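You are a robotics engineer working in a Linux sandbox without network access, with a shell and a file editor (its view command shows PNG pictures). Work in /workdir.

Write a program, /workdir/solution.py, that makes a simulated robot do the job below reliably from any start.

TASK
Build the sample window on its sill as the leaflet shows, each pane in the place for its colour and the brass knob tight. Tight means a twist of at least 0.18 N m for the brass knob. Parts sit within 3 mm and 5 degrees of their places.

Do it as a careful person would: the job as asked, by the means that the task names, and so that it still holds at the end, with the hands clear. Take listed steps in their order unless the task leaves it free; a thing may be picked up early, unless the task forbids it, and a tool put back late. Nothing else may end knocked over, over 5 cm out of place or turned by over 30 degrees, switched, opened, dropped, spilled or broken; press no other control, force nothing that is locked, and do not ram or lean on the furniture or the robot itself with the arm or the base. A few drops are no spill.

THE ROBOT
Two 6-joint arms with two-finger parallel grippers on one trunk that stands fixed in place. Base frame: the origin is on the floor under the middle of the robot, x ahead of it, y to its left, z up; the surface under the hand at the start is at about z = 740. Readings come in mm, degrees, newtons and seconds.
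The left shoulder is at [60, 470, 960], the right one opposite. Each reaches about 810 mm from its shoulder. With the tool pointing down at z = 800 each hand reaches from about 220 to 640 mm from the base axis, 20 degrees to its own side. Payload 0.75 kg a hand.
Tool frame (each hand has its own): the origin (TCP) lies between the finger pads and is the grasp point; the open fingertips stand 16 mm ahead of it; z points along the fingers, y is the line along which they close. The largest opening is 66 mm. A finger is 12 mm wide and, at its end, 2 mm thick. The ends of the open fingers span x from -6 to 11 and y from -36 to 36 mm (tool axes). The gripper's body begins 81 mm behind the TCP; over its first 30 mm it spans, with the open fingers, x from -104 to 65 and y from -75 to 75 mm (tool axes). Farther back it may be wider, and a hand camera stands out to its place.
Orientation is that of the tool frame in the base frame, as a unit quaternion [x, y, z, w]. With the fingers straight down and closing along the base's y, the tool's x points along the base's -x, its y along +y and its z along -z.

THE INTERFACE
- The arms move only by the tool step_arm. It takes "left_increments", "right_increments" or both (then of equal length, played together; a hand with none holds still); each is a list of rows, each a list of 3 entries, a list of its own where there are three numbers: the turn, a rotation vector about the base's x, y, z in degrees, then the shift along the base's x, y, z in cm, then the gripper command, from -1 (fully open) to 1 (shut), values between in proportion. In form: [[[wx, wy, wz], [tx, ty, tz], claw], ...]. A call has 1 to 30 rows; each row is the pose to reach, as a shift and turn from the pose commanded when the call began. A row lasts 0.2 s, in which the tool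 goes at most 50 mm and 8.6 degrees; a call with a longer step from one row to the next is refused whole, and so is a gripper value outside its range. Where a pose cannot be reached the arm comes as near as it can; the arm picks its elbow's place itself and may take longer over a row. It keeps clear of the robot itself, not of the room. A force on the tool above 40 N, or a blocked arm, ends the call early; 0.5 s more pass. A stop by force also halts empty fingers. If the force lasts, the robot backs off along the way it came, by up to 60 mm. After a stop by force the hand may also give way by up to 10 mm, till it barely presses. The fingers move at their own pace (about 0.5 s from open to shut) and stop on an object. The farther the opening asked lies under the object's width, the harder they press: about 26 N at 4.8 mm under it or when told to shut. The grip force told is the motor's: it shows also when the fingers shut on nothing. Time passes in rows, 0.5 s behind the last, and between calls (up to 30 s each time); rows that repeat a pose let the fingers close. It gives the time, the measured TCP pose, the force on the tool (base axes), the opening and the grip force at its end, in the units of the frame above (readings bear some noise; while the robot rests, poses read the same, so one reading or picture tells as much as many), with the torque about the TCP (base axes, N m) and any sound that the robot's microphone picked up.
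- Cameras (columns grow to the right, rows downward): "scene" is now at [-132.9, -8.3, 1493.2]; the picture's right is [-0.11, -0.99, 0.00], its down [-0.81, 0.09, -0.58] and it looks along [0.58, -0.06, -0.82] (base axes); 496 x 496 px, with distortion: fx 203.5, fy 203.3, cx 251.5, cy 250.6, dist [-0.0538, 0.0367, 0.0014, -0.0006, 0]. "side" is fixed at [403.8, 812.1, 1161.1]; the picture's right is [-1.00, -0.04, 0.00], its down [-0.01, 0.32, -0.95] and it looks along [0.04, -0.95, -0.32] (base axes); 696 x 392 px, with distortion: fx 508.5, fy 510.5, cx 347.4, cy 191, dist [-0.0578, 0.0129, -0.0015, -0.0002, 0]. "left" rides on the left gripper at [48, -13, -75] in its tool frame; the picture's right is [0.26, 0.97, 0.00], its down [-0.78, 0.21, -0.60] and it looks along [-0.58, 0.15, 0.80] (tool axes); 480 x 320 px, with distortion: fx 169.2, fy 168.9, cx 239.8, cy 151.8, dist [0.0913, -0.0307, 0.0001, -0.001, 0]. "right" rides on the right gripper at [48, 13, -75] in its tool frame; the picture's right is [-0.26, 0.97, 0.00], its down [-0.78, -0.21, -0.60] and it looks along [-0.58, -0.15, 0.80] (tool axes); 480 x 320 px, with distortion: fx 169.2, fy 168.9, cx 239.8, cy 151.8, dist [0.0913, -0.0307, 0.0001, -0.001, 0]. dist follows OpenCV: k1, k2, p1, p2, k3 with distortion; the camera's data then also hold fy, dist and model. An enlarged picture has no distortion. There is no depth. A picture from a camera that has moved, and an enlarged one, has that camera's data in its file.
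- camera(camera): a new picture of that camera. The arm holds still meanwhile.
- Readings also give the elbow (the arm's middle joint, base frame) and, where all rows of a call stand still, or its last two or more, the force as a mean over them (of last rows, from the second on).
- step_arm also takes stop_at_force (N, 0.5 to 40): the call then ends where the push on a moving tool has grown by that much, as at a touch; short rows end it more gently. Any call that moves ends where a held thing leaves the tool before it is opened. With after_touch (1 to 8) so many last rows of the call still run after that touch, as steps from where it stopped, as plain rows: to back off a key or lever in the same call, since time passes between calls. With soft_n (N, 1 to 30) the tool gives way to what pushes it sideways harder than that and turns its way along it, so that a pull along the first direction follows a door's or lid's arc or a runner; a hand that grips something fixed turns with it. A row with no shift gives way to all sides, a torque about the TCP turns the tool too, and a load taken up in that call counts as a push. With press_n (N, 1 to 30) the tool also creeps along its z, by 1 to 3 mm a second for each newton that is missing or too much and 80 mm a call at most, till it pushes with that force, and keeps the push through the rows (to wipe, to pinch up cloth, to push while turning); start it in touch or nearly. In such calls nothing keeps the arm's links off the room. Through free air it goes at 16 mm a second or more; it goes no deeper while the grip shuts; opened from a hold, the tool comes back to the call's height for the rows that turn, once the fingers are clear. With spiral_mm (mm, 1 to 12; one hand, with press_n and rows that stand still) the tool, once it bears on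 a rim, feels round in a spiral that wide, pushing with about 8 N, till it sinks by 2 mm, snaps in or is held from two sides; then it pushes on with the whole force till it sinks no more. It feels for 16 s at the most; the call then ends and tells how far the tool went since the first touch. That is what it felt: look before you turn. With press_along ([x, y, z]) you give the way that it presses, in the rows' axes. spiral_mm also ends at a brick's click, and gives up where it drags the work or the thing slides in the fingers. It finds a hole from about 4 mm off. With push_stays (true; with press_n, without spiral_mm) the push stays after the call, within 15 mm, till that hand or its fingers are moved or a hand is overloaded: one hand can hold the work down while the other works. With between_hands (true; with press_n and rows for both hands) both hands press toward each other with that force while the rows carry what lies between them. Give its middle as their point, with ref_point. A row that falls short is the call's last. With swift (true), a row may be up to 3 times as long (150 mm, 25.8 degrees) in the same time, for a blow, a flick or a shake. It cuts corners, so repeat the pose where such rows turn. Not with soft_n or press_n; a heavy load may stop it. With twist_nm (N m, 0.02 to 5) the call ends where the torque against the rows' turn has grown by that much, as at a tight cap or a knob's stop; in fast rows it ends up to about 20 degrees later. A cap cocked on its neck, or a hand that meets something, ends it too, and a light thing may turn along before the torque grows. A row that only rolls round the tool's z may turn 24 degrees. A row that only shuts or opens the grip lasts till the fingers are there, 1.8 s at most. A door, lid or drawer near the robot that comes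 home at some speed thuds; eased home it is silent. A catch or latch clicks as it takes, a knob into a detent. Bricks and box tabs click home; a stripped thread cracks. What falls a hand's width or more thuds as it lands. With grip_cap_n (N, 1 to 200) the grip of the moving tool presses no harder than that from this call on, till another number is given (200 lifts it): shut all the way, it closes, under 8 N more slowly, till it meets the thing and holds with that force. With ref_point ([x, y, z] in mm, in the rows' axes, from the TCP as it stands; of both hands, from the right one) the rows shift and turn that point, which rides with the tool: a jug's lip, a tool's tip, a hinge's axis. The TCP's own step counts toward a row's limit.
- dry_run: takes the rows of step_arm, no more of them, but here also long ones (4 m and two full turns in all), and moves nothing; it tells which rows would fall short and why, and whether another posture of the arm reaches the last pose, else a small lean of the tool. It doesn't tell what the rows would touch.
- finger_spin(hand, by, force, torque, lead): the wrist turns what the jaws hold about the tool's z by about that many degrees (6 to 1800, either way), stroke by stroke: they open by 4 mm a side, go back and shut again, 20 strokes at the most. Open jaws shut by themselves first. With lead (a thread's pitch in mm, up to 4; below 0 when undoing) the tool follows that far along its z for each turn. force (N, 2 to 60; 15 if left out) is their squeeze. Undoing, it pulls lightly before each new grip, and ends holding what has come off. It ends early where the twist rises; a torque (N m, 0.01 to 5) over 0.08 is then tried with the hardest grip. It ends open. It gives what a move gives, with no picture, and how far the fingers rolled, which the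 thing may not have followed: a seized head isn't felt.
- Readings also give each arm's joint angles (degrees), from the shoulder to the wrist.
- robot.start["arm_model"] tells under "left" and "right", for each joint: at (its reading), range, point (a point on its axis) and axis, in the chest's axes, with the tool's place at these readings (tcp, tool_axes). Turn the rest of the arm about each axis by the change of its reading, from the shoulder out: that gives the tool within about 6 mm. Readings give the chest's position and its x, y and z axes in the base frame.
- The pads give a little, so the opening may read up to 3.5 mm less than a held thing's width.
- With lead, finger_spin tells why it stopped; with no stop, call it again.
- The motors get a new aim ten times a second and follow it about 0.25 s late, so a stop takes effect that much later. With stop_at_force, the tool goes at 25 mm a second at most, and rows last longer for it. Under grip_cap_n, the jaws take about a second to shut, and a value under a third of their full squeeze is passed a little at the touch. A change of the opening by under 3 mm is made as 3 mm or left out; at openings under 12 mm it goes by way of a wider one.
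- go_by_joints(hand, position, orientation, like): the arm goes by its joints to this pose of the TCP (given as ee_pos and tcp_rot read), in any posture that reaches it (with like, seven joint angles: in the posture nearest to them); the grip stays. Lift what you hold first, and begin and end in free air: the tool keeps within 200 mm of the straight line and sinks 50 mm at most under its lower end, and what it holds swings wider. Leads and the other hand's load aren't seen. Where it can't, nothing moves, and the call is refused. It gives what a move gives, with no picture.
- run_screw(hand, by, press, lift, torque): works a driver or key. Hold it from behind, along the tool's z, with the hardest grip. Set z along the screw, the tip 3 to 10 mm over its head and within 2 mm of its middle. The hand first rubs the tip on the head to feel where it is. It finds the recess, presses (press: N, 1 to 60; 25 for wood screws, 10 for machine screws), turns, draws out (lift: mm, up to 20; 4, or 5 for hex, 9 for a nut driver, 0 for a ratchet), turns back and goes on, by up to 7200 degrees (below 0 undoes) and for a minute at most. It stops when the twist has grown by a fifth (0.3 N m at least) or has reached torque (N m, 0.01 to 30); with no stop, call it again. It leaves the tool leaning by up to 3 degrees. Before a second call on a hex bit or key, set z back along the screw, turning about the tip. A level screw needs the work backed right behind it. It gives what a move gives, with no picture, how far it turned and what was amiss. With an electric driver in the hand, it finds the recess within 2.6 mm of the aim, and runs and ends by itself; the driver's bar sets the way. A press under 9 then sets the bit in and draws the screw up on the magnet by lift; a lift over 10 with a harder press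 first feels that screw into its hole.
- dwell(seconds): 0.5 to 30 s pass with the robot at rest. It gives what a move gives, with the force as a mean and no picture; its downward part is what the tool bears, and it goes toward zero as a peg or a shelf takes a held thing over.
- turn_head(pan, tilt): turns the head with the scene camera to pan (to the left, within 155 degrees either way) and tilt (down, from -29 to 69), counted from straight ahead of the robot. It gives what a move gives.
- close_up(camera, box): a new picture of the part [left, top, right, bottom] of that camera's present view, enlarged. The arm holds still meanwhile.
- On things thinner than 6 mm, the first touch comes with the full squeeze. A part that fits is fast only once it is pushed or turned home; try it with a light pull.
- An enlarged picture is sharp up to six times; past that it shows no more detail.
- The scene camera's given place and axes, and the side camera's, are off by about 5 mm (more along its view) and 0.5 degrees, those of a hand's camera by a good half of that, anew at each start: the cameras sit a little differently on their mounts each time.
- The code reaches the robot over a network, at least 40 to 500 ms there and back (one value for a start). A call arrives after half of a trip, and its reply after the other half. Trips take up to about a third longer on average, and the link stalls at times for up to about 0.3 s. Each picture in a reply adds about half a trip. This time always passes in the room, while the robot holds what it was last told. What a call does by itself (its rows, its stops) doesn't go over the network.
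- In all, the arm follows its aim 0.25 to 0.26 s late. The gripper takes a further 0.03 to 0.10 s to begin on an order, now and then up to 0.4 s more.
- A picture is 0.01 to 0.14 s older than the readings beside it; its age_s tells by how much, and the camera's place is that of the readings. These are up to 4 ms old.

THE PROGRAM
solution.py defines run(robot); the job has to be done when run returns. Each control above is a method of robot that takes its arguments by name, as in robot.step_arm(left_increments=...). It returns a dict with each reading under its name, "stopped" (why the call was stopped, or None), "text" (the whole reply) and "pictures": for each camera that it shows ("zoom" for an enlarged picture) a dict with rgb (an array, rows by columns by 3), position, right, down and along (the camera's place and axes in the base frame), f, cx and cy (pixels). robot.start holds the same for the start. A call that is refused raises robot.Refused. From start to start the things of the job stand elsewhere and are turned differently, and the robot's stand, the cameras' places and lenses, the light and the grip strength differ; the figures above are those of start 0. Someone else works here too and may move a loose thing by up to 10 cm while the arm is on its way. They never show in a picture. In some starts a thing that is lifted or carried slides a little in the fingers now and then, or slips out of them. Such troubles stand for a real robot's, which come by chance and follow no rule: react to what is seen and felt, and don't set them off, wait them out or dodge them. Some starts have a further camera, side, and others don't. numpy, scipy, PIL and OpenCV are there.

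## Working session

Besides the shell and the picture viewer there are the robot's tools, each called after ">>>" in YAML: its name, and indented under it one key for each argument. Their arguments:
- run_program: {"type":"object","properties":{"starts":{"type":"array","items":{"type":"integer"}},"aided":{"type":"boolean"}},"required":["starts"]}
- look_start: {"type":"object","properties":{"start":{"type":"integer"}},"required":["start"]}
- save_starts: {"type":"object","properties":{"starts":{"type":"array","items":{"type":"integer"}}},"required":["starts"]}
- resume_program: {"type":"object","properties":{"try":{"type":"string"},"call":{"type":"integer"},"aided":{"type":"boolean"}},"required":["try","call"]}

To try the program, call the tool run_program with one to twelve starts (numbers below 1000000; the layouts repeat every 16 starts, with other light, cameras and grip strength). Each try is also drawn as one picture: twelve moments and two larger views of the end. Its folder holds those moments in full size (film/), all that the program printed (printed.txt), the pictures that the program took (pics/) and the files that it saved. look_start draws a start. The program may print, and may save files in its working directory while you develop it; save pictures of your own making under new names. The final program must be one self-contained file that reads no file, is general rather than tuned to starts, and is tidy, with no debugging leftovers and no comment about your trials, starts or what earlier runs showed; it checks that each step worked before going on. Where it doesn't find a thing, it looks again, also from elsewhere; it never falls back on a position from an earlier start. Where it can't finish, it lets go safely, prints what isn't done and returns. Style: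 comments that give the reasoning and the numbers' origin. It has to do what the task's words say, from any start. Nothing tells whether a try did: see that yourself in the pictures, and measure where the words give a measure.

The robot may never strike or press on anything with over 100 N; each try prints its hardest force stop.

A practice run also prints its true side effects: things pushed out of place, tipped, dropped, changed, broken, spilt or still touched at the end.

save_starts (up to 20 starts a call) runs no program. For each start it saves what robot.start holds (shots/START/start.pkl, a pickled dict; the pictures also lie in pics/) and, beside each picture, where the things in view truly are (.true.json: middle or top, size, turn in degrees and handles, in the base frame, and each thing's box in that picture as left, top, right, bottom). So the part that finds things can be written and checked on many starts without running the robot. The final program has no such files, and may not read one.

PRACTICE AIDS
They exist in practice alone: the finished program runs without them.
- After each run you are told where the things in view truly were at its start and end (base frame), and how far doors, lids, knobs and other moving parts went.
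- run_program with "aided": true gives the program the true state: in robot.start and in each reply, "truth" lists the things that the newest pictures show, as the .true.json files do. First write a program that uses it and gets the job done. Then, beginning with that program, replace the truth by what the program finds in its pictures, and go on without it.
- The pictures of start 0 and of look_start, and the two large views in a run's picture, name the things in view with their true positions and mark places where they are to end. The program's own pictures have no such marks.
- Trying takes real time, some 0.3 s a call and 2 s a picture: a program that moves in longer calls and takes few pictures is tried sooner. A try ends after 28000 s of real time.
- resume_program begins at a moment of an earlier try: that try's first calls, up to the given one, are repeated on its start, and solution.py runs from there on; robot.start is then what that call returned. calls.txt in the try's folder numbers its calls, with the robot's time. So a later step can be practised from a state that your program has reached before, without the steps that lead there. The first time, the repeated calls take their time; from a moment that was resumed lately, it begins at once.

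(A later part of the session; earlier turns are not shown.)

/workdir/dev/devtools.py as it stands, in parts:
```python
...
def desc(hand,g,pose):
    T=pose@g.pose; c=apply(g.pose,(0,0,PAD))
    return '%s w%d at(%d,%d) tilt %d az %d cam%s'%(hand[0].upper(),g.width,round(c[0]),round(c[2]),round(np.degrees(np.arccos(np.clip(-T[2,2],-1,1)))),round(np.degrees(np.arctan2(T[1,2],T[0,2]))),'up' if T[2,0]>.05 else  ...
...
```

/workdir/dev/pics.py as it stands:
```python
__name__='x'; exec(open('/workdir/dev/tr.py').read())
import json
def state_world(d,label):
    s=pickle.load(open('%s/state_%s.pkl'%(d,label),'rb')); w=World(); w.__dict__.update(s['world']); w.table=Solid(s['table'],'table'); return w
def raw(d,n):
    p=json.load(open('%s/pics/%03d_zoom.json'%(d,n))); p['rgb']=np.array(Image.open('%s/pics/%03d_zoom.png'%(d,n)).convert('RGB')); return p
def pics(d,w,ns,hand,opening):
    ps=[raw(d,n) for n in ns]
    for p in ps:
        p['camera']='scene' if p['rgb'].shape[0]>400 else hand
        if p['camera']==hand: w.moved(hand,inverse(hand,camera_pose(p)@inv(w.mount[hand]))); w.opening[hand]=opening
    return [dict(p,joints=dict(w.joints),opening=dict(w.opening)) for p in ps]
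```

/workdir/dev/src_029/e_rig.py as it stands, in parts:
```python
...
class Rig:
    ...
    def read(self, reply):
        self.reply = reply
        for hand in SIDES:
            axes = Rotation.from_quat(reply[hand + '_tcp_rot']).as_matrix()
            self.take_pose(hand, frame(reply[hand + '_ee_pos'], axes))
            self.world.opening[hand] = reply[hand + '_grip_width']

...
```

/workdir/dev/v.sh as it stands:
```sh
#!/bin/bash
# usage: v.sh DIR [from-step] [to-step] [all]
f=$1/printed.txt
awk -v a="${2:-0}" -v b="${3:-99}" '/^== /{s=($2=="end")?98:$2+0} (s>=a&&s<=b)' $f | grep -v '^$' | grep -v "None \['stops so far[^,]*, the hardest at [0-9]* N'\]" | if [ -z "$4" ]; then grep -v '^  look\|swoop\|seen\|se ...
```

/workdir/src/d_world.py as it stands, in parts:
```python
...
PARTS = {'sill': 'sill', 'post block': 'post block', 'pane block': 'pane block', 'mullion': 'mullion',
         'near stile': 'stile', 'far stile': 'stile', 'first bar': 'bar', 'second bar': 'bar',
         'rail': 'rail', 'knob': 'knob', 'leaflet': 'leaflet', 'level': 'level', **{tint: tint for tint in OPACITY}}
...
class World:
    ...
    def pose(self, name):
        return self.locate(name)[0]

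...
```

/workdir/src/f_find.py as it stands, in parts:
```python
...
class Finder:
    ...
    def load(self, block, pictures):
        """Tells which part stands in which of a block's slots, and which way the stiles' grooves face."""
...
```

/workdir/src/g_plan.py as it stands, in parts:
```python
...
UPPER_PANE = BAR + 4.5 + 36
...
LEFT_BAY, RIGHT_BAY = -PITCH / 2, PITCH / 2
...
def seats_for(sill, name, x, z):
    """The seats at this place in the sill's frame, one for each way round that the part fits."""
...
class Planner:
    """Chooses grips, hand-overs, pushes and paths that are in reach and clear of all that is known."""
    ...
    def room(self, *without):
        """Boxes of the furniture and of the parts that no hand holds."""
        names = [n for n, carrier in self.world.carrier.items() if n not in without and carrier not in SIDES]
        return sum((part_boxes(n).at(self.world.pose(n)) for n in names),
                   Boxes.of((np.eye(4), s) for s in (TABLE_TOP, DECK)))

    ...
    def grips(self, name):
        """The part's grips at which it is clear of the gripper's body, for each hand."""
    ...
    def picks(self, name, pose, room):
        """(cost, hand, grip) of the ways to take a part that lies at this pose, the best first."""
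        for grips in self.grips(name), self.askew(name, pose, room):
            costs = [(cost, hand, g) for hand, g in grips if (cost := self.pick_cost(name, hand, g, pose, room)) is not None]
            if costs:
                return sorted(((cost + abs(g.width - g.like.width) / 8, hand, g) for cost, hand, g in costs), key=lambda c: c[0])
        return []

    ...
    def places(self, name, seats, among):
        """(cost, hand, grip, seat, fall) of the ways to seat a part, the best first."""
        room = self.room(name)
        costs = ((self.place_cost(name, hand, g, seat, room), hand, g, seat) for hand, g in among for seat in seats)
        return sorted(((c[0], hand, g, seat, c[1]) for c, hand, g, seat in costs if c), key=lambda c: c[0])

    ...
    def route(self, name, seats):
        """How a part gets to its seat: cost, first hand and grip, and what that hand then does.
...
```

>>> run_program:
  starts: [60,61,62,63]

```text
start 60: the program ran to its end; ended at 1037 s after 718 calls; force stops 0; side effects: none; picture: runs/030_start60/film.png
truly, at the start (base frame, mm): window stile middle [726.0, 315.0, 837.0], turned -112.0 degrees; window mullion middle [661.0, 342.0, 845.0], turned -112.0 degrees; window stile middle [596.0, 368.0, 837.0], turned 68.0 degrees; frosted pane middle [612.0, -246.0, 781.0], turned -57.0 degrees; bronze pane middle [528.0, -301.0, 781.0], turned -57.0 degrees; tinted pane middle [654.0, -219.0, 781.0], turned -57.0 degrees; solar pane middle [570.0, -274.0, 781.0], turned -57.0 degrees; glazing bar middle [395.0, 82.0, 748.0], turned 143.0 degrees; glazing bar middle [397.0, -151.0, 748.0], turned 24.0 degrees; head rail middle [480.0, 85.0, 749.0], turned -92.0 degrees; brass knob middle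 [393.0, -22.0, 752.0], turned 153.0 degrees
truly, at the end (base frame, mm): window stile middle [575.0, -84.0, 839.0], turned 90.0 degrees; window mullion middle [575.0, 40.0, 847.0], turned -90.0 degrees; window stile middle [575.0, 164.0, 839.0], turned -90.0 degrees; frosted pane middle [575.0, 103.0, 802.0], turned 90.0 degrees; bronze pane middle [575.0, -22.0, 802.0], turned 90.0 degrees; tinted pane middle [654.0, -219.0, 781.0], turned -57.0 degrees; solar pane middle [575.0, -22.0, 884.0], turned 90.0 degrees; glazing bar middle [575.0, 102.0, 843.0], turned 90.0 degrees; glazing bar middle [575.0, -22.0, 843.0], turned 90.0 degrees; head rail middle [480.0, 85.0, 749.0], turned -92.0 degrees; brass knob middle [393.0, -22.0, 752.0], turned 153.0 degrees

start 61: the program ran to its end; ended at 2122 s after 1087 calls; force stops 0; side effects: none; picture: runs/030_start61/film.png
truly, at the start (base frame, mm): window stile middle [573.0, 324.0, 837.0], turned -93.0 degrees; window mullion middle [503.0, 328.0, 845.0], turned -93.0 degrees; window stile middle [433.0, 332.0, 837.0], turned 87.0 degrees; frosted pane middle [422.0, -286.0, 781.0], turned -65.0 degrees; bronze pane middle [331.0, -328.0, 781.0], turned -65.0 degrees; tinted pane middle [467.0, -264.0, 781.0], turned -65.0 degrees; solar pane middle [376.0, -307.0, 781.0], turned -65.0 degrees; glazing bar middle [234.0, 22.0, 748.0], turned -116.0 degrees; glazing bar middle [559.0, -126.0, 748.0], turned 40.0 degrees; head rail middle [312.0, 104.0, 749.0], turned 94.0 degrees; brass knob middle [326.0, 410.0, 752.0], turned 152.0 degrees; window sill middle [425.0, 40.0, 755.0], turned -90.0 degrees; post block middle [503.0, 328.0, 754.0], turned -93.0 degrees; pane block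 middle [399.0, -296.0, 750.0], turned -65.0 degrees; leaflet middle [752.0, 141.0, 873.0], turned -98.0 degrees
truly, at the end (base frame, mm): window stile middle [425.0, 164.0, 839.0], turned -90.0 degrees; window mullion middle [425.0, 40.0, 848.0], turned -92.0 degrees; window stile middle [425.0, -84.0, 839.0], turned 90.0 degrees; frosted pane middle [425.0, 102.0, 802.0], turned -90.0 degrees; bronze pane middle [425.0, -22.0, 802.0], turned -90.0 degrees; tinted pane middle [425.0, 102.0, 884.0], turned -90.0 degrees; solar pane middle [424.0, -22.0, 884.0], turned 90.0 degrees; glazing bar middle [425.0, 103.0, 843.0], turned -90.0 degrees; glazing bar middle [425.0, -22.0, 843.0], turned 90.0 degrees; head rail middle [424.0, 40.0, 926.0], turned -90.0 degrees; brass knob middle [425.0, 40.0, 947.0], turned -174.0 degrees; pane block middle [400.0, -296.0, 750.0], turned -65.0 degrees; post block middle [503.0, 328.0, 754.0], turned -93.0 degrees

start 62: the program ran to its end; ended at 1884 s after 1054 calls; force stops 0; side effects: none; picture: runs/030_start62/film.png
truly, at the start (base frame, mm): window stile middle [393.0, 389.0, 837.0], turned -73.0 degrees; window mullion middle [326.0, 369.0, 845.0], turned -73.0 degrees; window stile middle [259.0, 348.0, 837.0], turned 107.0 degrees; frosted pane middle [491.0, -222.0, 781.0], turned -116.0 degrees; bronze pane middle [401.0, -179.0, 781.0], turned -116.0 degrees; tinted pane middle [536.0, -244.0, 781.0], turned -116.0 degrees; solar pane middle [446.0, -200.0, 781.0], turned -116.0 degrees; glazing bar middle [570.0, 310.0, 748.0], turned -128.0 degrees; glazing bar middle [310.0, -134.0, 748.0], turned -87.0 degrees; head rail middle [306.0, 116.0, 749.0], turned -92.0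 degrees; brass knob middle [228.0, -188.0, 752.0], turned -137.0 degrees; window sill middle [425.0, 90.0, 755.0], turned -90.0 degrees; pane block middle [469.0, -211.0, 750.0], turned -116.0 degrees; post block middle [326.0, 369.0, 754.0], turned -73.0 degrees
truly, at the end (base frame, mm): window stile middle [425.0, -34.0, 839.0], turned 90.0 degrees; window mullion middle [425.0, 90.0, 848.0], turned -92.0 degrees; window stile middle [425.0, 214.0, 839.0], turned -91.0 degrees; frosted pane middle [425.0, 152.0, 802.0], turned -90.0 degrees; bronze pane middle [425.0, 27.0, 802.0], turned -90.0 degrees; tinted pane middle [426.0, 152.0, 884.0], turned -90.0 degrees; solar pane middle [425.0, 28.0, 884.0], turned -90.0 degrees; glazing bar middle [426.0, 152.0, 843.0], turned 90.0 degrees; glazing bar middle [425.0, 28.0, 843.0], turned 90.0 degrees; head rail middle [425.0, 90.0, 926.0], turned -90.0 degrees; brass knob middle [426.0, 90.0, 947.0], turned 86.0 degrees; post block middle [327.0, 368.0, 754.0], turned -72.0 degrees

start 63: the program ran to its end; ended at 2207 s after 1487 calls; force stops 0; side effects: none; picture: runs/030_start63/film.png
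truly, at the start (base frame, mm): window stile middle [650.0, 331.0, 837.0], turned -74.0 degrees; window mullion middle [583.0, 312.0, 845.0], turned -74.0 degrees; window stile middle [516.0, 294.0, 837.0], turned 106.0 degrees; frosted pane middle [651.0, -318.0, 781.0], turned -80.0 degrees; bronze pane middle [553.0, -336.0, 781.0], turned -80.0 degrees; tinted pane middle [700.0, -310.0, 781.0], turned -80.0 degrees; solar pane middle [602.0, -327.0, 781.0], turned -80.0 degrees; glazing bar middle [387.0, 124.0, 748.0], turned -123.0 degrees; glazing bar middle [402.0, -252.0, 748.0], turned -72.0 degrees; head rail middle [464.0, -103.0, 749.0], turned 91.0 degrees; brass knob middle [392.0, -44.0, 752.0], turned 14.0 degrees; pane block middle [626.0, -323.0, 750.0], turned -80.0 degrees; window sill middle [575.0, -10.0, 755.0], turned -90.0 degrees
truly, at the end (base frame, mm): window stile middle [575.0, 114.0, 839.0], turned -90.0 degrees; window mullion middle [575.0, -11.0, 848.0], turned 88.0 degrees; window stile middle [574.0, -134.0, 839.0], turned 90.0 degrees; frosted pane middle [575.0, 51.0, 802.0], turned -90.0 degrees; bronze pane middle [574.0, -73.0, 802.0], turned 90.0 degrees; tinted pane middle [575.0, 52.0, 884.0], turned -90.0 degrees; solar pane middle [574.0, -72.0, 884.0], turned -90.0 degrees; glazing bar middle [575.0, 52.0, 843.0], turned -90.0 degrees; glazing bar middle [574.0, -73.0, 843.0], turned 90.0 degrees; head rail middle [574.0, -11.0, 926.0], turned 90.0 degrees; brass knob middle [575.0, -11.0, 947.0], turned -76.0 degrees; post block middle [583.0, 312.0, 754.0], turned -74.0 degrees
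```

```bash
cd /workdir; cat /tmp/t6.txt; dev/v.sh runs/030_start60 | head -150
```

```text
done
== 00 (call 0, 0 s)
   fingers {'left': (np.int64(441), np.float64(0.8621963131167789))} [ 3.12  0.1  -1.63 -0.   -0.   -0.  ]
   lock left [0.88 0.81 0.75 0.71 0.77 0.8 ]
   fingers {'right': (np.int64(427), np.float64(0.9011592378428757))} [ 3.   -0.33 -1.37 -0.   -0.   -0.  ]
   lock right [0.87 0.84 0.79 0.76 0.82 0.8 ]
== 01 (call 46, 94 s)
== 02 (call 46, 94 s)
== 03 (call 46, 94 s)
== 04 (call 46, 94 s)
== 05 (call 46, 94 s)
== 06 (call 46, 94 s)
== 07 (call 46, 94 s)
mullion L w26 at(0,132) tilt 40 az -22 camup seat cost 2.4
   reconsider mullion 5.3(244 0.66) 4.6(243 0.65) 4.9(247 0.66) -0.2(190 0.34) -0.2(184 0.33)
   reconsider mullion 9.0(241 0.88) 8.4(243 0.89) 8.5(245 0.90) 0.4(255 0.37) 0.5(243 0.38)
   left [ 0.39  0.23 -0.77 -0.03  0.02  0.1 ]
== 08 (call 111, 207 s)
near stile L w24 at(0,132) tilt 20 az 68 camup seat cost 1.1
   reconsider near stile 8.5(198 0.90) 7.7(197 0.90) 7.5(198 0.88) 1.5(173 0.46) 1.7(187 0.47)
   reconsider near stile 9.6(281 0.87) 8.6(285 0.86) 8.8(282 0.87) 3.5(271 0.56) 2.4(285 0.49)
   left [ 0.01  0.15  0.01  0.02 -0.14 -0.26]
== 09 (call 170, 273 s)
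far stile L w26 at(0,132) tilt 40 az -22 camdn pass cost 4.3
   reconsider far stile 8.7(272 0.83) 7.8(275 0.82) 7.9(271 0.83) 3.2(252 0.55) 3.2(251 0.55)
   reconsider far stile 6.2(296 0.68) 5.6(320 0.66) 5.7(317 0.67) 2.5(305 0.49) 2.0(255 0.48)
   reconsider far stile 12.4(488 0.86) 11.1(477 0.86) 4.8(278 0.64) 0.2(376 0.36) 0.8(376 0.39)
far stile R w26 at(0,59) tilt 49 az 104 camup seat cost 2.0
   reconsider far stile 12.2(514 0.84) 8.6(319 0.83) 4.4(214 0.65) 1.1(232 0.42) 1.2(226 0.43)
   left [-0.07 -0.55 -0.65 -0.01 -0.   -0.05]
== 10 (call 253, 387 s)
bronze R w5 at(0,28) tilt 60 az -56 camup seat cost 12.3
   reconsider bronze 3.0(63 0.70) 3.0(62 0.73) 2.9(65 0.71) 2.8(64 0.70) -0.3(28 0.29)
   reconsider bronze 5.3(127 0.78) 4.7(125 0.77) 4.7(128 0.76) 0.9(129 0.43) 0.8(153 0.41)
   left [ 0.28  0.16 -1.54 -0.13  0.11 -0.09]
== 11 (call 311, 455 s)
frosted R w5 at(-42,0) tilt 21 az -55 camup pass cost 13.0
   reconsider frosted 3.9(118 0.68) 3.6(117 0.68) -0.8(90 0.26) -0.0(53 0.35) 0.3(50 0.39)
   reconsider frosted 4.4(184 0.64) 4.1(187 0.65) 3.8(187 0.63) 0.1(157 0.36) 0.1(142 0.36)
   reconsider frosted 4.1(100 0.72) 3.0(83 0.68) 4.0(104 0.74) 3.2(93 0.68) -0.2(36 0.32)
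frosted L w5 at(-1,30) tilt 65 az -30 camup seat cost 8.5
   reconsider frosted 3.8(164 0.62) 3.7(158 0.65) 2.3(175 0.52) 0.9(168 0.42) -0.2(212 0.34)
   left [ 0.05 -0.04 -0.82  0.13  0.12 -0.19]
== 12 (call 413, 611 s)
first bar L w20 at(-17,8) tilt 25 az -36 camup seat cost 8.1
   reconsider first bar 5.6(110 0.83) 5.2(109 0.85) 5.2(104 0.86) 5.1(101 0.85) -0.2(105 0.33)
   reconsider first bar 5.5(260 0.66) 5.3(260 0.68) 5.0(255 0.66) -0.6(307 0.31) 1.1(299 0.41)
   left [-0.06 -0.4   0.52  0.22 -0.07 -0.25]
== 13 (call 475, 703 s)
second bar R w20 at(17,8) tilt 10 az 22 camup pass cost 14.3
   reconsider second bar 8.0(180 0.89) 7.1(184 0.87) 7.1(183 0.87) -0.3(136 0.33) -0.7(113 0.29)
   reconsider second bar 6.4(183 0.78) 5.0(161 0.74) 4.9(161 0.73) 4.7(149 0.73) 0.6(184 0.40)
   reconsider second bar 6.3(199 0.75) 5.8(195 0.76) 5.7(193 0.76) -1.1(195 0.27) -0.9(179 0.28)
second bar L w20 at(-33,7) tilt 20 az -15 camdn pass cost 11.2
   reconsider second bar 6.0(206 0.73) 6.0(211 0.76) 5.8(209 0.75) 2.0(173 0.50) -1.1(187 0.27)
   reconsider second bar 6.2(165 0.79) 5.9(165 0.81) 6.2(175 0.82) 3.2(153 0.61) 0.3(162 0.38)
second bar R w20 at(16,7) tilt 91 az 109 camup seat cost 9.1
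   reconsider second bar 7.1(279 0.74) 6.0(252 0.73) 6.2(267 0.73) 0.1(285 0.36) 0.1(292 0.36)
   left [ 0.09 -0.54  0.51  0.22  0.02 -0.05]
== 14 (call 586, 867 s)
green R w5 at(0,28) tilt 60 az -56 camup seat cost 7.3
   reconsider green 3.1(57 0.72) 2.9(58 0.73) 2.9(60 0.72) 2.8(56 0.72) 0.0(26 0.35)
   reconsider green 5.0(132 0.74) 4.4(138 0.73) 4.4(138 0.73) -0.4(168 0.32) -1.3(186 0.26)
   MISSED
   reconsider green 4.5(152 0.68) 4.0(151 0.68) 4.2(147 0.70) -0.4(127 0.32) -2.3(160 0.16)
   left [ 0.12 -0.07  0.19  0.24  0.07  0.34]
== 15 (call 677, 977 s)
SETBACK the blue is out of reach
SETBACK the blue is out of reach
SETBACK the blue is out of reach
SETBACK the blue is out of reach
SETBACK the blue is out of reach
SETBACK the blue is out of reach
SETBACK the blue is out of reach
SETBACK the blue is out of reach
GAVE UP the blue is out of reach
== end (call 715, 990 s)
UNDONE ['the blue is not in its place', 'the bronze is not in its place', 'the frosted is not in its place', 'the knob is not in its place', 'the rail is not in its place', 'the knob is not tight']
```

```bash
cd /workdir && for s in 61 62 63; do echo "#### $s"; dev/v.sh runs/030_start$s | grep -v 'reconsider\|stroke turns\|   left\|lock \|fingers' | head -70;  grep 'stroke turns' runs/030_start$s/printed.txt | tail -8; done
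```

```text
#### 61
== 00 (call 0, 0 s)
== 01 (call 46, 116 s)
== 02 (call 46, 116 s)
== 03 (call 46, 116 s)
== 04 (call 46, 116 s)
== 05 (call 46, 116 s)
== 06 (call 46, 116 s)
== 07 (call 46, 116 s)
mullion L w24 at(0,132) tilt 10 az -94 camup seat cost 0.4
== 08 (call 105, 238 s)
near stile L w26 at(0,132) tilt 0 az 172 cam seat cost 0.0
== 09 (call 162, 323 s)
far stile L w24 at(0,60) tilt 60 az -93 camup pass cost 3.0
far stile R w24 at(0,130) tilt 30 az 102 camup seat cost 0.1
== 10 (call 250, 488 s)
bronze R w5 at(0,28) tilt 10 az 113 camup seat cost 3.5
== 11 (call 307, 582 s)
frosted R w5 at(42,28) tilt 60 az 115 camdn pass cost 6.8
frosted L w5 at(0,29) tilt 60 az -110 camup seat cost 2.7
== 12 (call 394, 750 s)
second bar L w20 at(-17,8) tilt 25 az -116 camup seat cost 5.8
== 13 (call 457, 860 s)
first bar R w20 at(0,8) tilt 10 az 40 camdn seat cost 3.6
== 14 (call 521, 977 s)
green R w5 at(0,28) tilt 20 az -63 camup seat cost 1.3
== 15 (call 580, 1078 s)
blue R w5 at(0,28) tilt 40 az 114 camup seat cost 4.4
== 16 (call 636, 1164 s)
rail L w28 at(0,4) tilt 10 az -84 camup seat cost 1.6
   MOVED rail 0.11277040384542639 [-81.97  -6.53  -0.04  -0.06   0.02  -0.03]
SETBACK the rail is not where it was
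rail L w28 at(0,4) tilt 10 az 93 camup seat cost 1.6
== 17 (call 725, 1336 s)
knob L w27 at(0,16) tilt 15 az -105 camdn seat cost 1.2
== 18 (call 777, 1437 s)
strokes L w27 at(0,16) tilt 45 az 0 camdn 165.0
   idle [0.41 0.32 0.22 0.14 0.29 0.41 0.19]
   knob height 0.7914637772622655 twist 0.1886178675723529
== end (call 1082, 2109 s)
UNDONE ['the blue is not in its place', 'the bronze is not in its place', 'the frosted is not in its place', 'the green is not in its place']
   stroke turns 5.17 height 0.5 grip 22 [0.25]
   stroke turns 5.17 height 0.4 grip 22 [0.18]
   stroke turns 5.17 height 0.4 grip 22 [0.14]
   stroke turns 5.17 height 0.5 grip 22 [0.18]
   stroke turns 5.17 height 0.3 grip 22 [0.21]
   stroke turns 5.17 height 0.5 grip 22 [0.17]
   stroke turns 5.17 height 0.4 grip 22 [0.18]
   stroke turns 5.17 height 0.4 grip 21 [0.19]
#### 62
== 00 (call 0, 0 s)
   dropped first bar
   dropped first bar
== 01 (call 46, 106 s)
== 02 (call 46, 106 s)
== 03 (call 46, 106 s)
== 04 (call 46, 106 s)
== 05 (call 46, 106 s)
== 06 (call 46, 106 s)
== 07 (call 46, 106 s)
mullion L w26 at(0,132) tilt 9 az 19 camup seat cost 0.1
== 08 (call 107, 205 s)
near stile L w24 at(0,110) tilt 0 az 166 cam seat cost 0.0
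== 09 (call 166, 291 s)
far stile L w24 at(0,132) tilt 20 az 109 camup seat cost 1.0
== 10 (call 223, 364 s)
bronze R w5 at(0,28) tilt 29 az 66 camup seat cost 6.4
== 11 (call 292, 468 s)
frosted R w5 at(42,0) tilt 60 az 65 camdn pass cost 6.5
frosted L w4 at(-1,27) tilt 60 az -110 camup seat cost 2.2
== 12 (call 379, 612 s)
first bar L w20 at(0,8) tilt 10 az 53 camup seat cost 1.4
== 13 (call 438, 724 s)
second bar R w20 at(0,8) tilt 20 az -86 camup seat cost 4.2
== 14 (call 498, 824 s)
green R w5 at(0,28) tilt 30 az 66 camup seat cost 1.9
== 15 (call 564, 912 s)
blue R w5 at(21,28) tilt 50 az 65 camdn pass cost 4.7
blue L w4 at(-21,26) tilt 20 az -89 camup seat cost 1.4
== 16 (call 648, 1048 s)
rail L w28 at(0,4) tilt 10 az 90 camup seat cost 1.4
   MOVED rail 0.008304370943323734 [ 71.13 -66.76   0.63  -0.01   0.2    0.22]
SETBACK the rail is not where it was
   MOVED rail 0.3984866639708443 [-8.97  0.06 -0.04 -0.01 -0.02 -0.05]
rail R w33 at(20,4) tilt 40 az 105 camdn seat cost 4.8
== 17 (call 726, 1179 s)
knob R w27 at(0,16) tilt 40 az 167 camdn seat cost 2.5
== 18 (call 784, 1268 s)
strokes L w27 at(0,16) tilt 5 az 180 camup 330.0
   idle [0.04 0.09 0.09 0.07 0.07 0.04 0.01 0.02 0.04 0.07 0.07 0.07 0.05 0.06]
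   knob height -0.05307304657981149 twist 0.2588500195141918
== end (call 1049, 1872 s)
UNDONE ['the blue is not in its place', 'the bronze is not in its place', 'the frosted is not in its place', 'the green is not in its place']
   stroke turns 5.96 height -0.2 grip 33 [0.31]
   stroke turns 5.96 height -0.0 grip 34 [0.27]
   stroke turns 5.96 height -0.1 grip 33 [0.26]
   stroke turns 5.96 height -0.4 grip 33 [0.23]
   stroke turns 5.96 height -0.5 grip 33 [0.26]
   stroke turns 5.96 height -0.5 grip 33 [0.22]
   stroke turns 5.96 height -0.3 grip 33 [0.24]
   stroke turns 5.96 height -0.2 grip 33 [0.27]
#### 63
== 00 (call 0, 0 s)
== 01 (call 46, 97 s)
== 02 (call 46, 97 s)
== 03 (call 46, 97 s)
== 04 (call 46, 97 s)
== 05 (call 46, 97 s)
== 06 (call 46, 97 s)
   pulled [ -0.8  -67.41   0.49  -0.04  -0.01  -0.28]
== 07 (call 68, 165 s)
mullion L w26 at(0,132) tilt 10 az 17 camup pass cost 5.9
mullion R w26 at(0,86) tilt 40 az 91 camup seat cost 3.9
== 08 (call 156, 305 s)
far stile L w26 at(0,132) tilt 20 az 15 camup seat cost 1.3
   CAUGHT 4.161100329124228
== 09 (call 234, 392 s)
near stile L w26 at(0,35) tilt 60 az 16 camup pass cost 3.7
near stile R w26 at(0,133) tilt 26 az 7 camup seat cost 0.9
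== 10 (call 320, 501 s)
bronze R w5 at(0,28) tilt 50 az -80 camup seat cost 9.9
   SHIFTED bronze 0.34 0.76 [ 2.55 -1.59 -0.13  2.53  0.83  0.04]
   #387 step_arm None ['heard: thud']
== 11 (call 391, 588 s)
frosted R w5 at(21,28) tilt 19 az 99 camup pass cost 13.0
frosted L w4 at(-21,26) tilt 49 az -89 camup seat cost 10.4
   #475 step_arm None ['heard: thud']
== 12 (call 479, 708 s)
second bar L w20 at(0,8) tilt 45 az -123 camdn seat cost 8.8
== 13 (call 541, 789 s)
first bar R w20 at(0,8) tilt 40 az -72 camup seat cost 7.7
== 14 (call 605, 872 s)
green R w5 at(0,28) tilt 50 az 100 camup seat cost 4.6
== 15 (call 663, 938 s)
blue R w5 at(21,28) tilt 20 az 97 camup pass cost 8.3
blue L w4 at(-21,26) tilt 50 az -90 camup seat cost 5.0
== 16 (call 752, 1061 s)
rail R w28 at(0,4) tilt 20 az 89 camup pass cost 9.5
rail L w28 at(-40,-4) tilt 25 az -20 camdn seat cost 7.0
== 17 (call 855, 1212 s)
knob R w27 at(0,16) tilt 40 az 98 camdn seat cost 2.9
   MISSED
   SHIFTED sill 0.55 0.74 [-0.1  -0.41  0.33 -0.87  0.03  0.07]
== 18 (call 929, 1310 s)
strokes R w27 at(0,16) tilt 50 az 0 camdn 75.00000000000001
   SHIFTED sill 0.69 0.83 [ 0.16 -0.02 -0.23  0.71 -0.01 -0.04]
   idle [0.16 0.18 0.37]
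   knob height 0.5684169764243734 twist 0.22507825672722154
== end (call 1469, 2173 s)
push [67.28 11.2  -0.  ] True
push [-4.85 -1.26 -0.  ] False
UNDONE ['the blue is not in its place', 'the bronze is not in its place', 'the frosted is not in its place', 'the green is not in its place']
   stroke turns 6.60 height 0.7 grip 33 [0.27]
   stroke turns 6.60 height 0.7 grip 32 [0.29]
   stroke turns 6.60 height 0.6 grip 32 [0.25]
   stroke turns 6.60 height 0.7 grip 32 [0.14]
   stroke turns 6.60 height 0.7 grip 32 [0.28]
   stroke turns 6.60 height 0.6 grip 32 [0.13]
   stroke turns 6.60 height 0.6 grip 32 [0.29]
   stroke turns 6.60 height 0.6 grip 32 [0.16]
```

```bash
cd /workdir && dev/v.sh runs/030_start61 17 18 all | grep -v '^  look' | cut -c1-170; dev/v.sh runs/030_start63 18 18 | tail -45
```

```text
== 17 (call 725, 1336 s)
knob L w27 at(0,16) tilt 15 az -105 camdn seat cost 1.2
   search knob 5.3 0.35
   search knob 5.4 0.34
   width 27.0 22.3 off [-0.1   0.27 -0.15 -0.13  0.04  0.22]
   reconsider knob 2.2(119 0.54) 1.8(118 0.52) 1.4(134 0.47) -0.2(97 0.33) -2.1(93 0.13)
   reconsider knob 4.4(166 0.66) 3.8(162 0.65) 2.7(114 0.60) -1.6(181 0.23) -2.1(129 0.16)
      seen 0.66 [ -0.19 -21.22  30.22] tilt [-0.72  0.29  0.48] hand [-0.39 -0.38 -0.08 -0.64  0.71  0.88] [7.7, -9.6, 4.1]
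   q [-50.26  36.05  53.72   1.9   78.13  -8.11] fall 0
     swoop [-0.37 -2.12 -0.54]
      seen 0.53 [-0.67 -2.22 -0.9 ] tilt [-0.08  0.61  0.08] hand [-0.46 -0.41  0.05 -0.74  0.72  1.17] [1.7, -1.7, 4.4]
     swoop [-0.73  1.14  6.14]
      seen 0.61 [-0.55  0.72  4.4 ] tilt [-0.05  0.09 -0.07] hand [-0.49 -0.42  0.08 -0.79  0.77  1.12] [2.6, -1.7, 5.0]
     swoop [-0.71  0.54 -0.26]
      seen 0.52 [-0.78 -0.45 -3.99] tilt [0.   0.47 0.32] hand [-0.52 -0.39  0.19 -0.66  0.73  1.32] [1.4, -0.8, 4.0]
      seen 0.50 [ 0.38 -0.14 -6.59] tilt [-0.39 -0.58  0.17] hand [-0.55 -0.45  0.13 -0.83  1.19  1.59] [4.9, -5.4, 3.5]
   let go at [-0.59]
   left [-0.12 -0.1  -0.08  0.39 -0.39  0.06]
== 18 (call 777, 1437 s)
strokes L w27 at(0,16) tilt 45 az 0 camdn 165.0
   idle [0.41 0.32 0.22 0.14 0.29 0.41 0.19]
   stroke turns 0.39 height 6.1 grip 21 [ 0.03  0.09 -0.02  0.02  0.01  0.    0.22]
   stroke turns 0.79 height 5.9 grip 22 [ 0.01  0.03 -0.01  0.02 -0.01 -0.05  0.18]
   stroke turns 1.18 height 5.5 grip 22 [ 0.06  0.    0.03  0.04 -0.01 -0.02  0.24]
   stroke turns 1.57 height 5.1 grip 22 [ 0.    0.    0.03 -0.01 -0.01  0.    0.21]
   stroke turns 1.96 height 4.6 grip 22 [ 0.    0.05  0.02  0.01  0.08 -0.03  0.21]
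   stroke turns 2.36 height 4.2 grip 22 [ 0.01  0.01  0.06  0.01 -0.02 -0.04  0.28]
   stroke turns 2.75 height 3.5 grip 22 [ 0.08  0.07  0.08 -0.01 -0.03 -0.07  0.23]
   stroke turns 3.14 height 3.2 grip 22 [0.04 0.07 0.03 0.   0.01 0.02 0.26]
   stroke turns 3.54 height 2.8 grip 22 [ 0.01  0.03  0.04  0.03  0.02 -0.06  0.24]
   stroke turns 3.93 height 2.3 grip 22 [ 0.05  0.08  0.04 -0.02  0.08 -0.01  0.22]
   stroke turns 4.32 height 1.9 grip 22 [ 0.07  0.09  0.02 -0.02  0.02  0.    0.22]
   stroke turns 4.71 height 1.4 grip 22 [ 0.05  0.1   0.07  0.04  0.04 -0.01  0.23]
   stroke turns 5.11 height 1.0 grip 22 [ 0.06  0.1   0.08  0.03  0.04 -0.06  0.2 ]
   stroke turns 5.17 height 0.6 grip 22 [0.05 0.21]
   stroke turns 5.17 height 0.5 grip 22 [0.25]
   stroke turns 5.17 height 0.4 grip 22 [0.18]
   stroke turns 5.17 height 0.4 grip 22 [0.14]
   stroke turns 5.17 height 0.5 grip 22 [0.18]
   stroke turns 5.17 height 0.3 grip 22 [0.21]
   stroke turns 5.17 height 0.5 grip 22 [0.17]
   stroke turns 5.17 height 0.4 grip 22 [0.18]
   stroke turns 5.17 height 0.4 grip 21 [0.19]
   knob height 0.7914637772622655 twist 0.1886178675723529
   stroke turns 2.08 height 4.7 grip 32 [ 0.04  0.01 -0.02]
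   stroke turns 2.29 height 4.5 grip 32 [0.08 0.   0.03]
   stroke turns 2.50 height 4.2 grip 32 [-0.12  0.01  0.04]
   stroke turns 2.71 height 4.1 grip 32 [0.06 0.01 0.04]
   stroke turns 2.92 height 3.9 grip 32 [0.01 0.03 0.02]
   stroke turns 3.13 height 3.7 grip 32 [ 0.04  0.01 -0.05]
   stroke turns 3.33 height 3.4 grip 32 [ 0.08 -0.01 -0.06]
   stroke turns 3.54 height 3.2 grip 32 [ 0.09 -0.01 -0.02]
   stroke turns 3.75 height 2.9 grip 32 [ 0.03  0.04 -0.02]
   stroke turns 3.96 height 2.8 grip 32 [-0.04  0.04 -0.01]
   stroke turns 4.17 height 2.7 grip 32 [ 0.01  0.   -0.02]
   stroke turns 4.38 height 2.5 grip 32 [-0.   -0.01  0.04]
   stroke turns 4.58 height 2.2 grip 32 [0.01 0.07 0.07]
   stroke turns 4.79 height 1.8 grip 32 [-0.06 -0.01 -0.08]
   stroke turns 5.00 height 1.8 grip 32 [-0.02  0.01  0.01]
   stroke turns 5.21 height 1.4 grip 31 [-0.11  0.03 -0.02]
   stroke turns 5.42 height 1.2 grip 32 [0.04 0.05 0.02]
   stroke turns 5.62 height 1.1 grip 32 [ 0.02 -0.21 -0.03]
   stroke turns 5.83 height 1.1 grip 32 [0.02 0.03 0.03]
   stroke turns 6.04 height 0.9 grip 32 [0.04 0.01 0.07]
   stroke turns 6.11 height 0.7 grip 32 [0.07 0.36]
   stroke turns 6.18 height 0.6 grip 33 [-0.07  0.33]
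   stroke turns 6.18 height 0.6 grip 32 [0.16]
   stroke turns 6.25 height 0.6 grip 32 [-0.06  0.44]
   stroke turns 6.25 height 0.6 grip 32 [0.17]
   stroke turns 6.32 height 0.6 grip 32 [-0.1   0.35]
   stroke turns 6.32 height 0.5 grip 32 [0.22]
   stroke turns 6.39 height 0.5 grip 32 [-0.04  0.24]
   stroke turns 6.46 height 0.6 grip 33 [0.02 0.3 ]
   stroke turns 6.46 height 0.5 grip 32 [0.18]
   stroke turns 6.53 height 0.6 grip 32 [-0.02  0.28]
   stroke turns 6.53 height 0.6 grip 32 [0.15]
   stroke turns 6.53 height 0.7 grip 32 [0.2]
   stroke turns 6.53 height 0.7 grip 32 [0.2]
   stroke turns 6.53 height 0.7 grip 32 [0.26]
   stroke turns 6.60 height 0.6 grip 32 [0.02 0.16]
   stroke turns 6.60 height 0.7 grip 33 [0.27]
   stroke turns 6.60 height 0.7 grip 32 [0.29]
   stroke turns 6.60 height 0.6 grip 32 [0.25]
   stroke turns 6.60 height 0.7 grip 32 [0.14]
   stroke turns 6.60 height 0.7 grip 32 [0.28]
   stroke turns 6.60 height 0.6 grip 32 [0.13]
   stroke turns 6.60 height 0.6 grip 32 [0.29]
   stroke turns 6.60 height 0.6 grip 32 [0.16]
   knob height 0.5684169764243734 twist 0.22507825672722154
```

View /workdir/runs/030_start61/film.png

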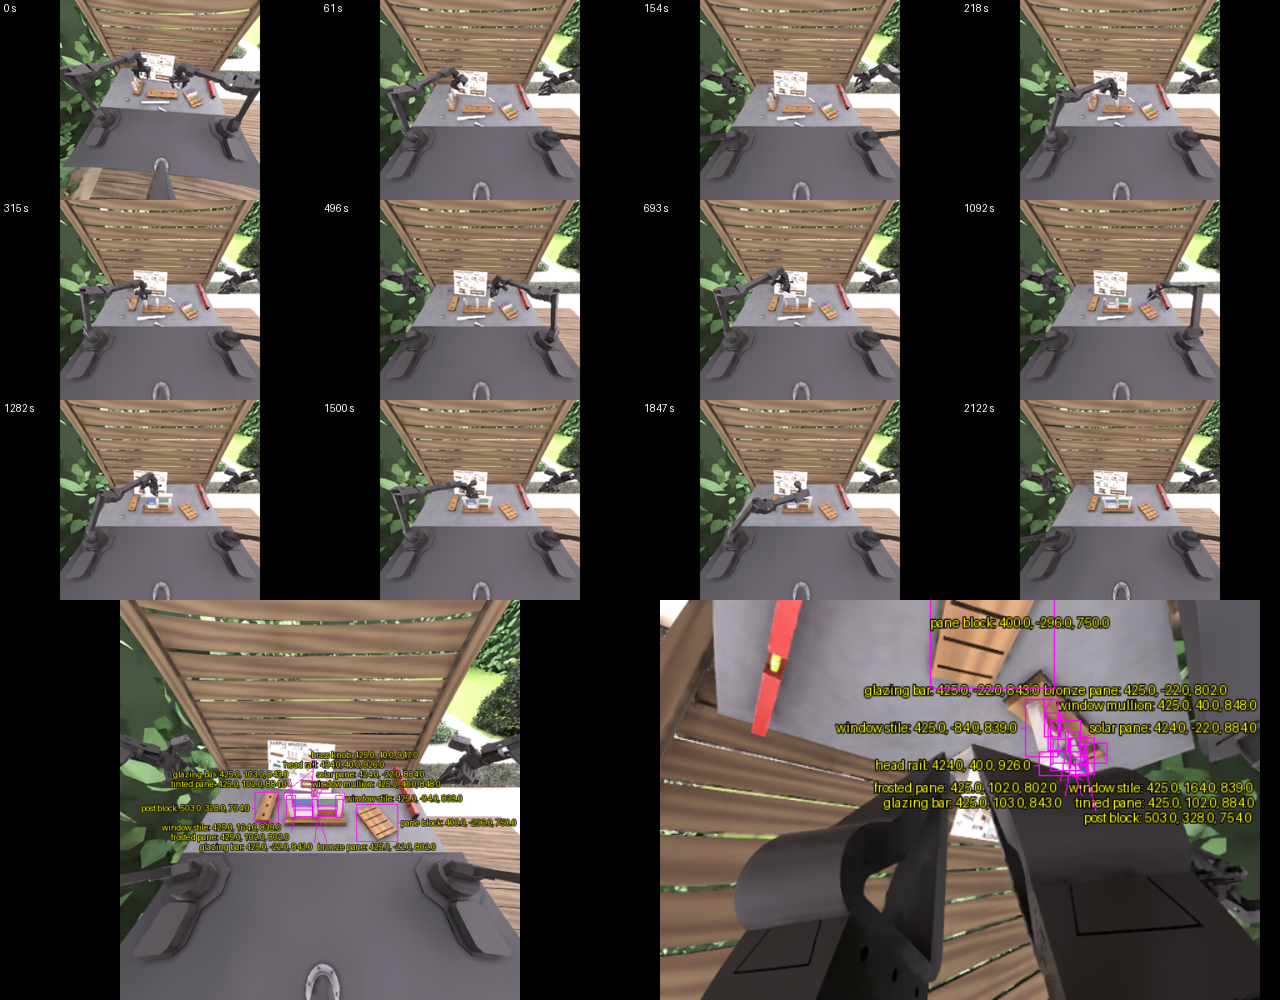

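```bash
cd /workdir && cat > /tmp/t7.py <<'P'
exec(open('/workdir/dev/pics.py').read())
import time
w=state_world('runs/030_start60','15'); P=Planner(w)
for dare in 0,2,4:
    P.dare=dare; room=P.room('blue'); t=time.time()
    for label,r in ('room',room),('bare',P.room(*PARTS)):
        ps=P.picks('blue',w.pose('blue'),r); print(dare,label,len(ps),[(round(c,1),desc(h,g,w.pose('blue'))) for c,h,g in ps[:8]])
    seats=seats_for(w.pose('sill'),'blue',LEFT_BAY,UPPER_PANE)
    pl=P.places('blue',seats,P.grips('blue')); print('  places',len(pl),[(round(c,1),desc(h,g,s.pose),f) for c,h,g,s,f in pl[:8]])
    print('  route',P.route('blue',seats),time.time()-t)
print(w.pose('blue'),w.pose('pane block'))
P
python3 /tmp/t7.py; grep -n 'blue' runs/029_start44/printed.txt | grep -v 'look\|search' | head
```

```text
0 room 0 []
0 bare 0 []
  places 52 [(np.float64(2.3), 'L w5 at(0,28) tilt 40 az -90 camup', np.float64(0.0)), (np.float64(2.3), 'L w5 at(0,28) tilt 40 az -90 camup', np.float64(0.0)), (np.float64(3.2), 'L w5 at(0,28) tilt 50 az -90 camup', np.float64(12.0)), (np.float64(3.2), 'L w5 at(0,28) tilt 50 az -90 camup', np.float64(12.0)), (np.float64(3.5), 'L w5 at(-21,28) tilt 40 az -90 camup', np.float64(12.0)), (np.float64(3.5), 'L w5 at(21,28) tilt 40 az -90 camup', np.float64(12.0)), (np.float64(3.5), 'L w5 at(0,28) tilt 40 az -90 camdn', np.float64(0.0)), (np.float64(3.5), 'L w5 at(0,28) tilt 40 az -90 camdn', np.float64(0.0))]
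  route None 1.1006333827972412
2 room 0 []
2 bare 0 []
  places 78 [(np.float64(2.3), 'L w5 at(0,28) tilt 40 az -90 camup', np.float64(0.0)), (np.float64(2.3), 'L w5 at(0,28) tilt 40 az -90 camup', np.float64(0.0)), (np.float64(2.5), 'L w5 at(0,28) tilt 50 az -90 camup', np.float64(2.0)), (np.float64(2.5), 'L w5 at(0,28) tilt 50 az -90 camup', np.float64(2.0)), (np.float64(3.1), 'L w5 at(0,28) tilt 50 az -90 camdn', np.float64(2.0)), (np.float64(3.1), 'L w5 at(0,28) tilt 50 az -90 camdn', np.float64(2.0)), (np.float64(3.3), 'L w5 at(-21,28) tilt 40 az -90 camup', np.float64(10.0)), (np.float64(3.3), 'L w5 at(21,28) tilt 40 az -90 camup', np.float64(10.0))]
  route None 1.3642632961273193
4 room 0 []
4 bare 0 []
  places 94 [(np.float64(2.3), 'L w5 at(0,28) tilt 40 az -90 camup', np.float64(0.0)), (np.float64(2.3), 'L w5 at(0,28) tilt 40 az -90 camup', np.float64(0.0)), (np.float64(2.5), 'L w5 at(0,28) tilt 50 az -90 camup', np.float64(2.0)), (np.float64(2.5), 'L w5 at(0,28) tilt 50 az -90 camup', np.float64(2.0)), (np.float64(2.8), 'L w5 at(-21,28) tilt 40 az -90 camup', np.float64(2.0)), (np.float64(2.8), 'L w5 at(21,28) tilt 40 az -90 camup', np.float64(2.0)), (np.float64(3.0), 'L w5 at(0,28) tilt 50 az -90 camdn', np.float64(0.0)), (np.float64(3.0), 'L w5 at(0,28) tilt 50 az -90 camdn', np.float64(0.0))]
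  route None 1.7644195556640625
[[   0.55    0.83   -0.01  657.06]
 [  -0.83    0.55   -0.   -213.74]
 [   0.01    0.01    1.    779.33]
 [   0.      0.      0.      1.  ]] [[   0.56    0.83   -0.    594.26]
 [  -0.83    0.56   -0.   -255.22]
 [  -0.      0.      1.    758.93]
 [   0.      0.      0.      1.  ]]
391:blue R w5 at(-42,28) tilt 20 az -54 camup pass cost 7.1
400:SETBACK the blue slipped out of the right hand
418:   back in slot? blue (np.int64(70), np.float64(0.20499948116276032))
421:   back in slot? blue None
424:   back in slot? blue None
427:   back in slot? blue None
430:   back in slot? blue (np.int64(5), np.float64(0.9007806604738896))
431:blue R w5 at(-21,28) tilt 30 az -56 camdn pass cost 7.3
441:   SHIFTED blue 0.25 0.63 [-11.5    0.3    5.12   0.23   7.94   0.04]
449:blue L w5 at(23,27) tilt 51 az -120 camup seat cost 4.0
```

```bash
cd /workdir && cat > /tmp/t8.py <<'P'
import pickle,numpy as np
rows=pickle.load(open('/tmp/t6.pkl','rb')); print(len(rows))
def lw(r,p,cap=None,base=.35):
    o=r['own']; m=r['like'][o]/(r['like'][o]+.03); w=r['share'][o]**p
    return m,w
F={}
F['old']=lambda r: np.sqrt(r['out'][0])*(r['out'][1]-.35)
F['cap']=lambda r: np.sqrt(min(r['out'][0],100))*(r['out'][1]-.35)
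for p in 1,1.5,2:
    def f(r,p=p):
        m,w=lw(r,p); return (w*(m-.35)).sum()/np.sqrt(w.sum()+1e-9)
    F['sq%.1f'%p]=f
    def g(r,p=p):
        m,w=lw(r,p); return (w*(m-.35)).sum()/(w.sum()+5)
    F['mean%.1f'%p]=g
    def h(r,p=p):
        m,w=lw(r,p); return (w*(m-.45)).sum()
    F['sum%.1f'%p]=h
    def a(r,p=p):
        m=r['like']/(r['like']+.03); w=r['share']**p; return (w*(m-.45)).sum()
    F['all%.1f'%p]=a
def a2(r):
    return (r['share']*np.log1p(r['like']/.03)).sum()
F['merit']=a2
def a3(r):
    o=r['own']; return (r['share'][o]*(np.log1p(r['like'][o]/.03)-1)).sum()
F['meritown']=a3
for k,f in F.items():
    line=k+':'
    for fav in 1.0,1.05,1.1:
        bad0=bad1=n0=n1=0
        for st,i,name,d,res in rows:
            s=[f(r)*(fav if j==0 and f(r)>0 else 1) for j,r in enumerate(res)]; e=res[int(np.argmax(s))]['err']
            ok=lambda e:e[0]<4.5 and e[1]<6
            if not any(ok(r['err']) for r in res): continue
            if d==0: n0+=1; bad0+=not ok(e)
            else: n1+=1; bad1+=not ok(e)
        line+='  %.2f: %d/%d %d/%d'%(fav,bad0,n0,bad1,n1)
    print(line)
P
python3 /tmp/t8.py
```

```text
246
old:  1.00: 2/123 8/121  1.05: 0/123 11/121  1.10: 0/123 12/121
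cap:  1.00: 2/123 2/121  1.05: 0/123 5/121  1.10: 0/123 9/121
sq1.0:  1.00: 3/123 1/121  1.05: 2/123 2/121  1.10: 1/123 2/121
mean1.0:  1.00: 3/123 1/121  1.05: 2/123 3/121  1.10: 1/123 3/121
sum1.0:  1.00: 3/123 1/121  1.05: 2/123 1/121  1.10: 2/123 2/121
all1.0:  1.00: 3/123 1/121  1.05: 1/123 3/121  1.10: 1/123 11/121
sq1.5:  1.00: 2/123 0/121  1.05: 1/123 0/121  1.10: 1/123 2/121
mean1.5:  1.00: 2/123 1/121  1.05: 1/123 2/121  1.10: 1/123 3/121
sum1.5:  1.00: 2/123 0/121  1.05: 1/123 0/121  1.10: 1/123 2/121
all1.5:  1.00: 2/123 0/121  1.05: 1/123 4/121  1.10: 1/123 12/121
sq2.0:  1.00: 2/123 1/121  1.05: 1/123 1/121  1.10: 1/123 3/121
mean2.0:  1.00: 2/123 1/121  1.05: 1/123 2/121  1.10: 1/123 3/121
sum2.0:  1.00: 2/123 1/121  1.05: 1/123 1/121  1.10: 1/123 2/121
all2.0:  1.00: 3/123 0/121  1.05: 1/123 3/121  1.10: 1/123 13/121
merit:  1.00: 5/123 3/121  1.05: 1/123 18/121  1.10: 0/123 44/121
meritown:  1.00: 2/123 1/121  1.05: 2/123 2/121  1.10: 2/123 2/121
```

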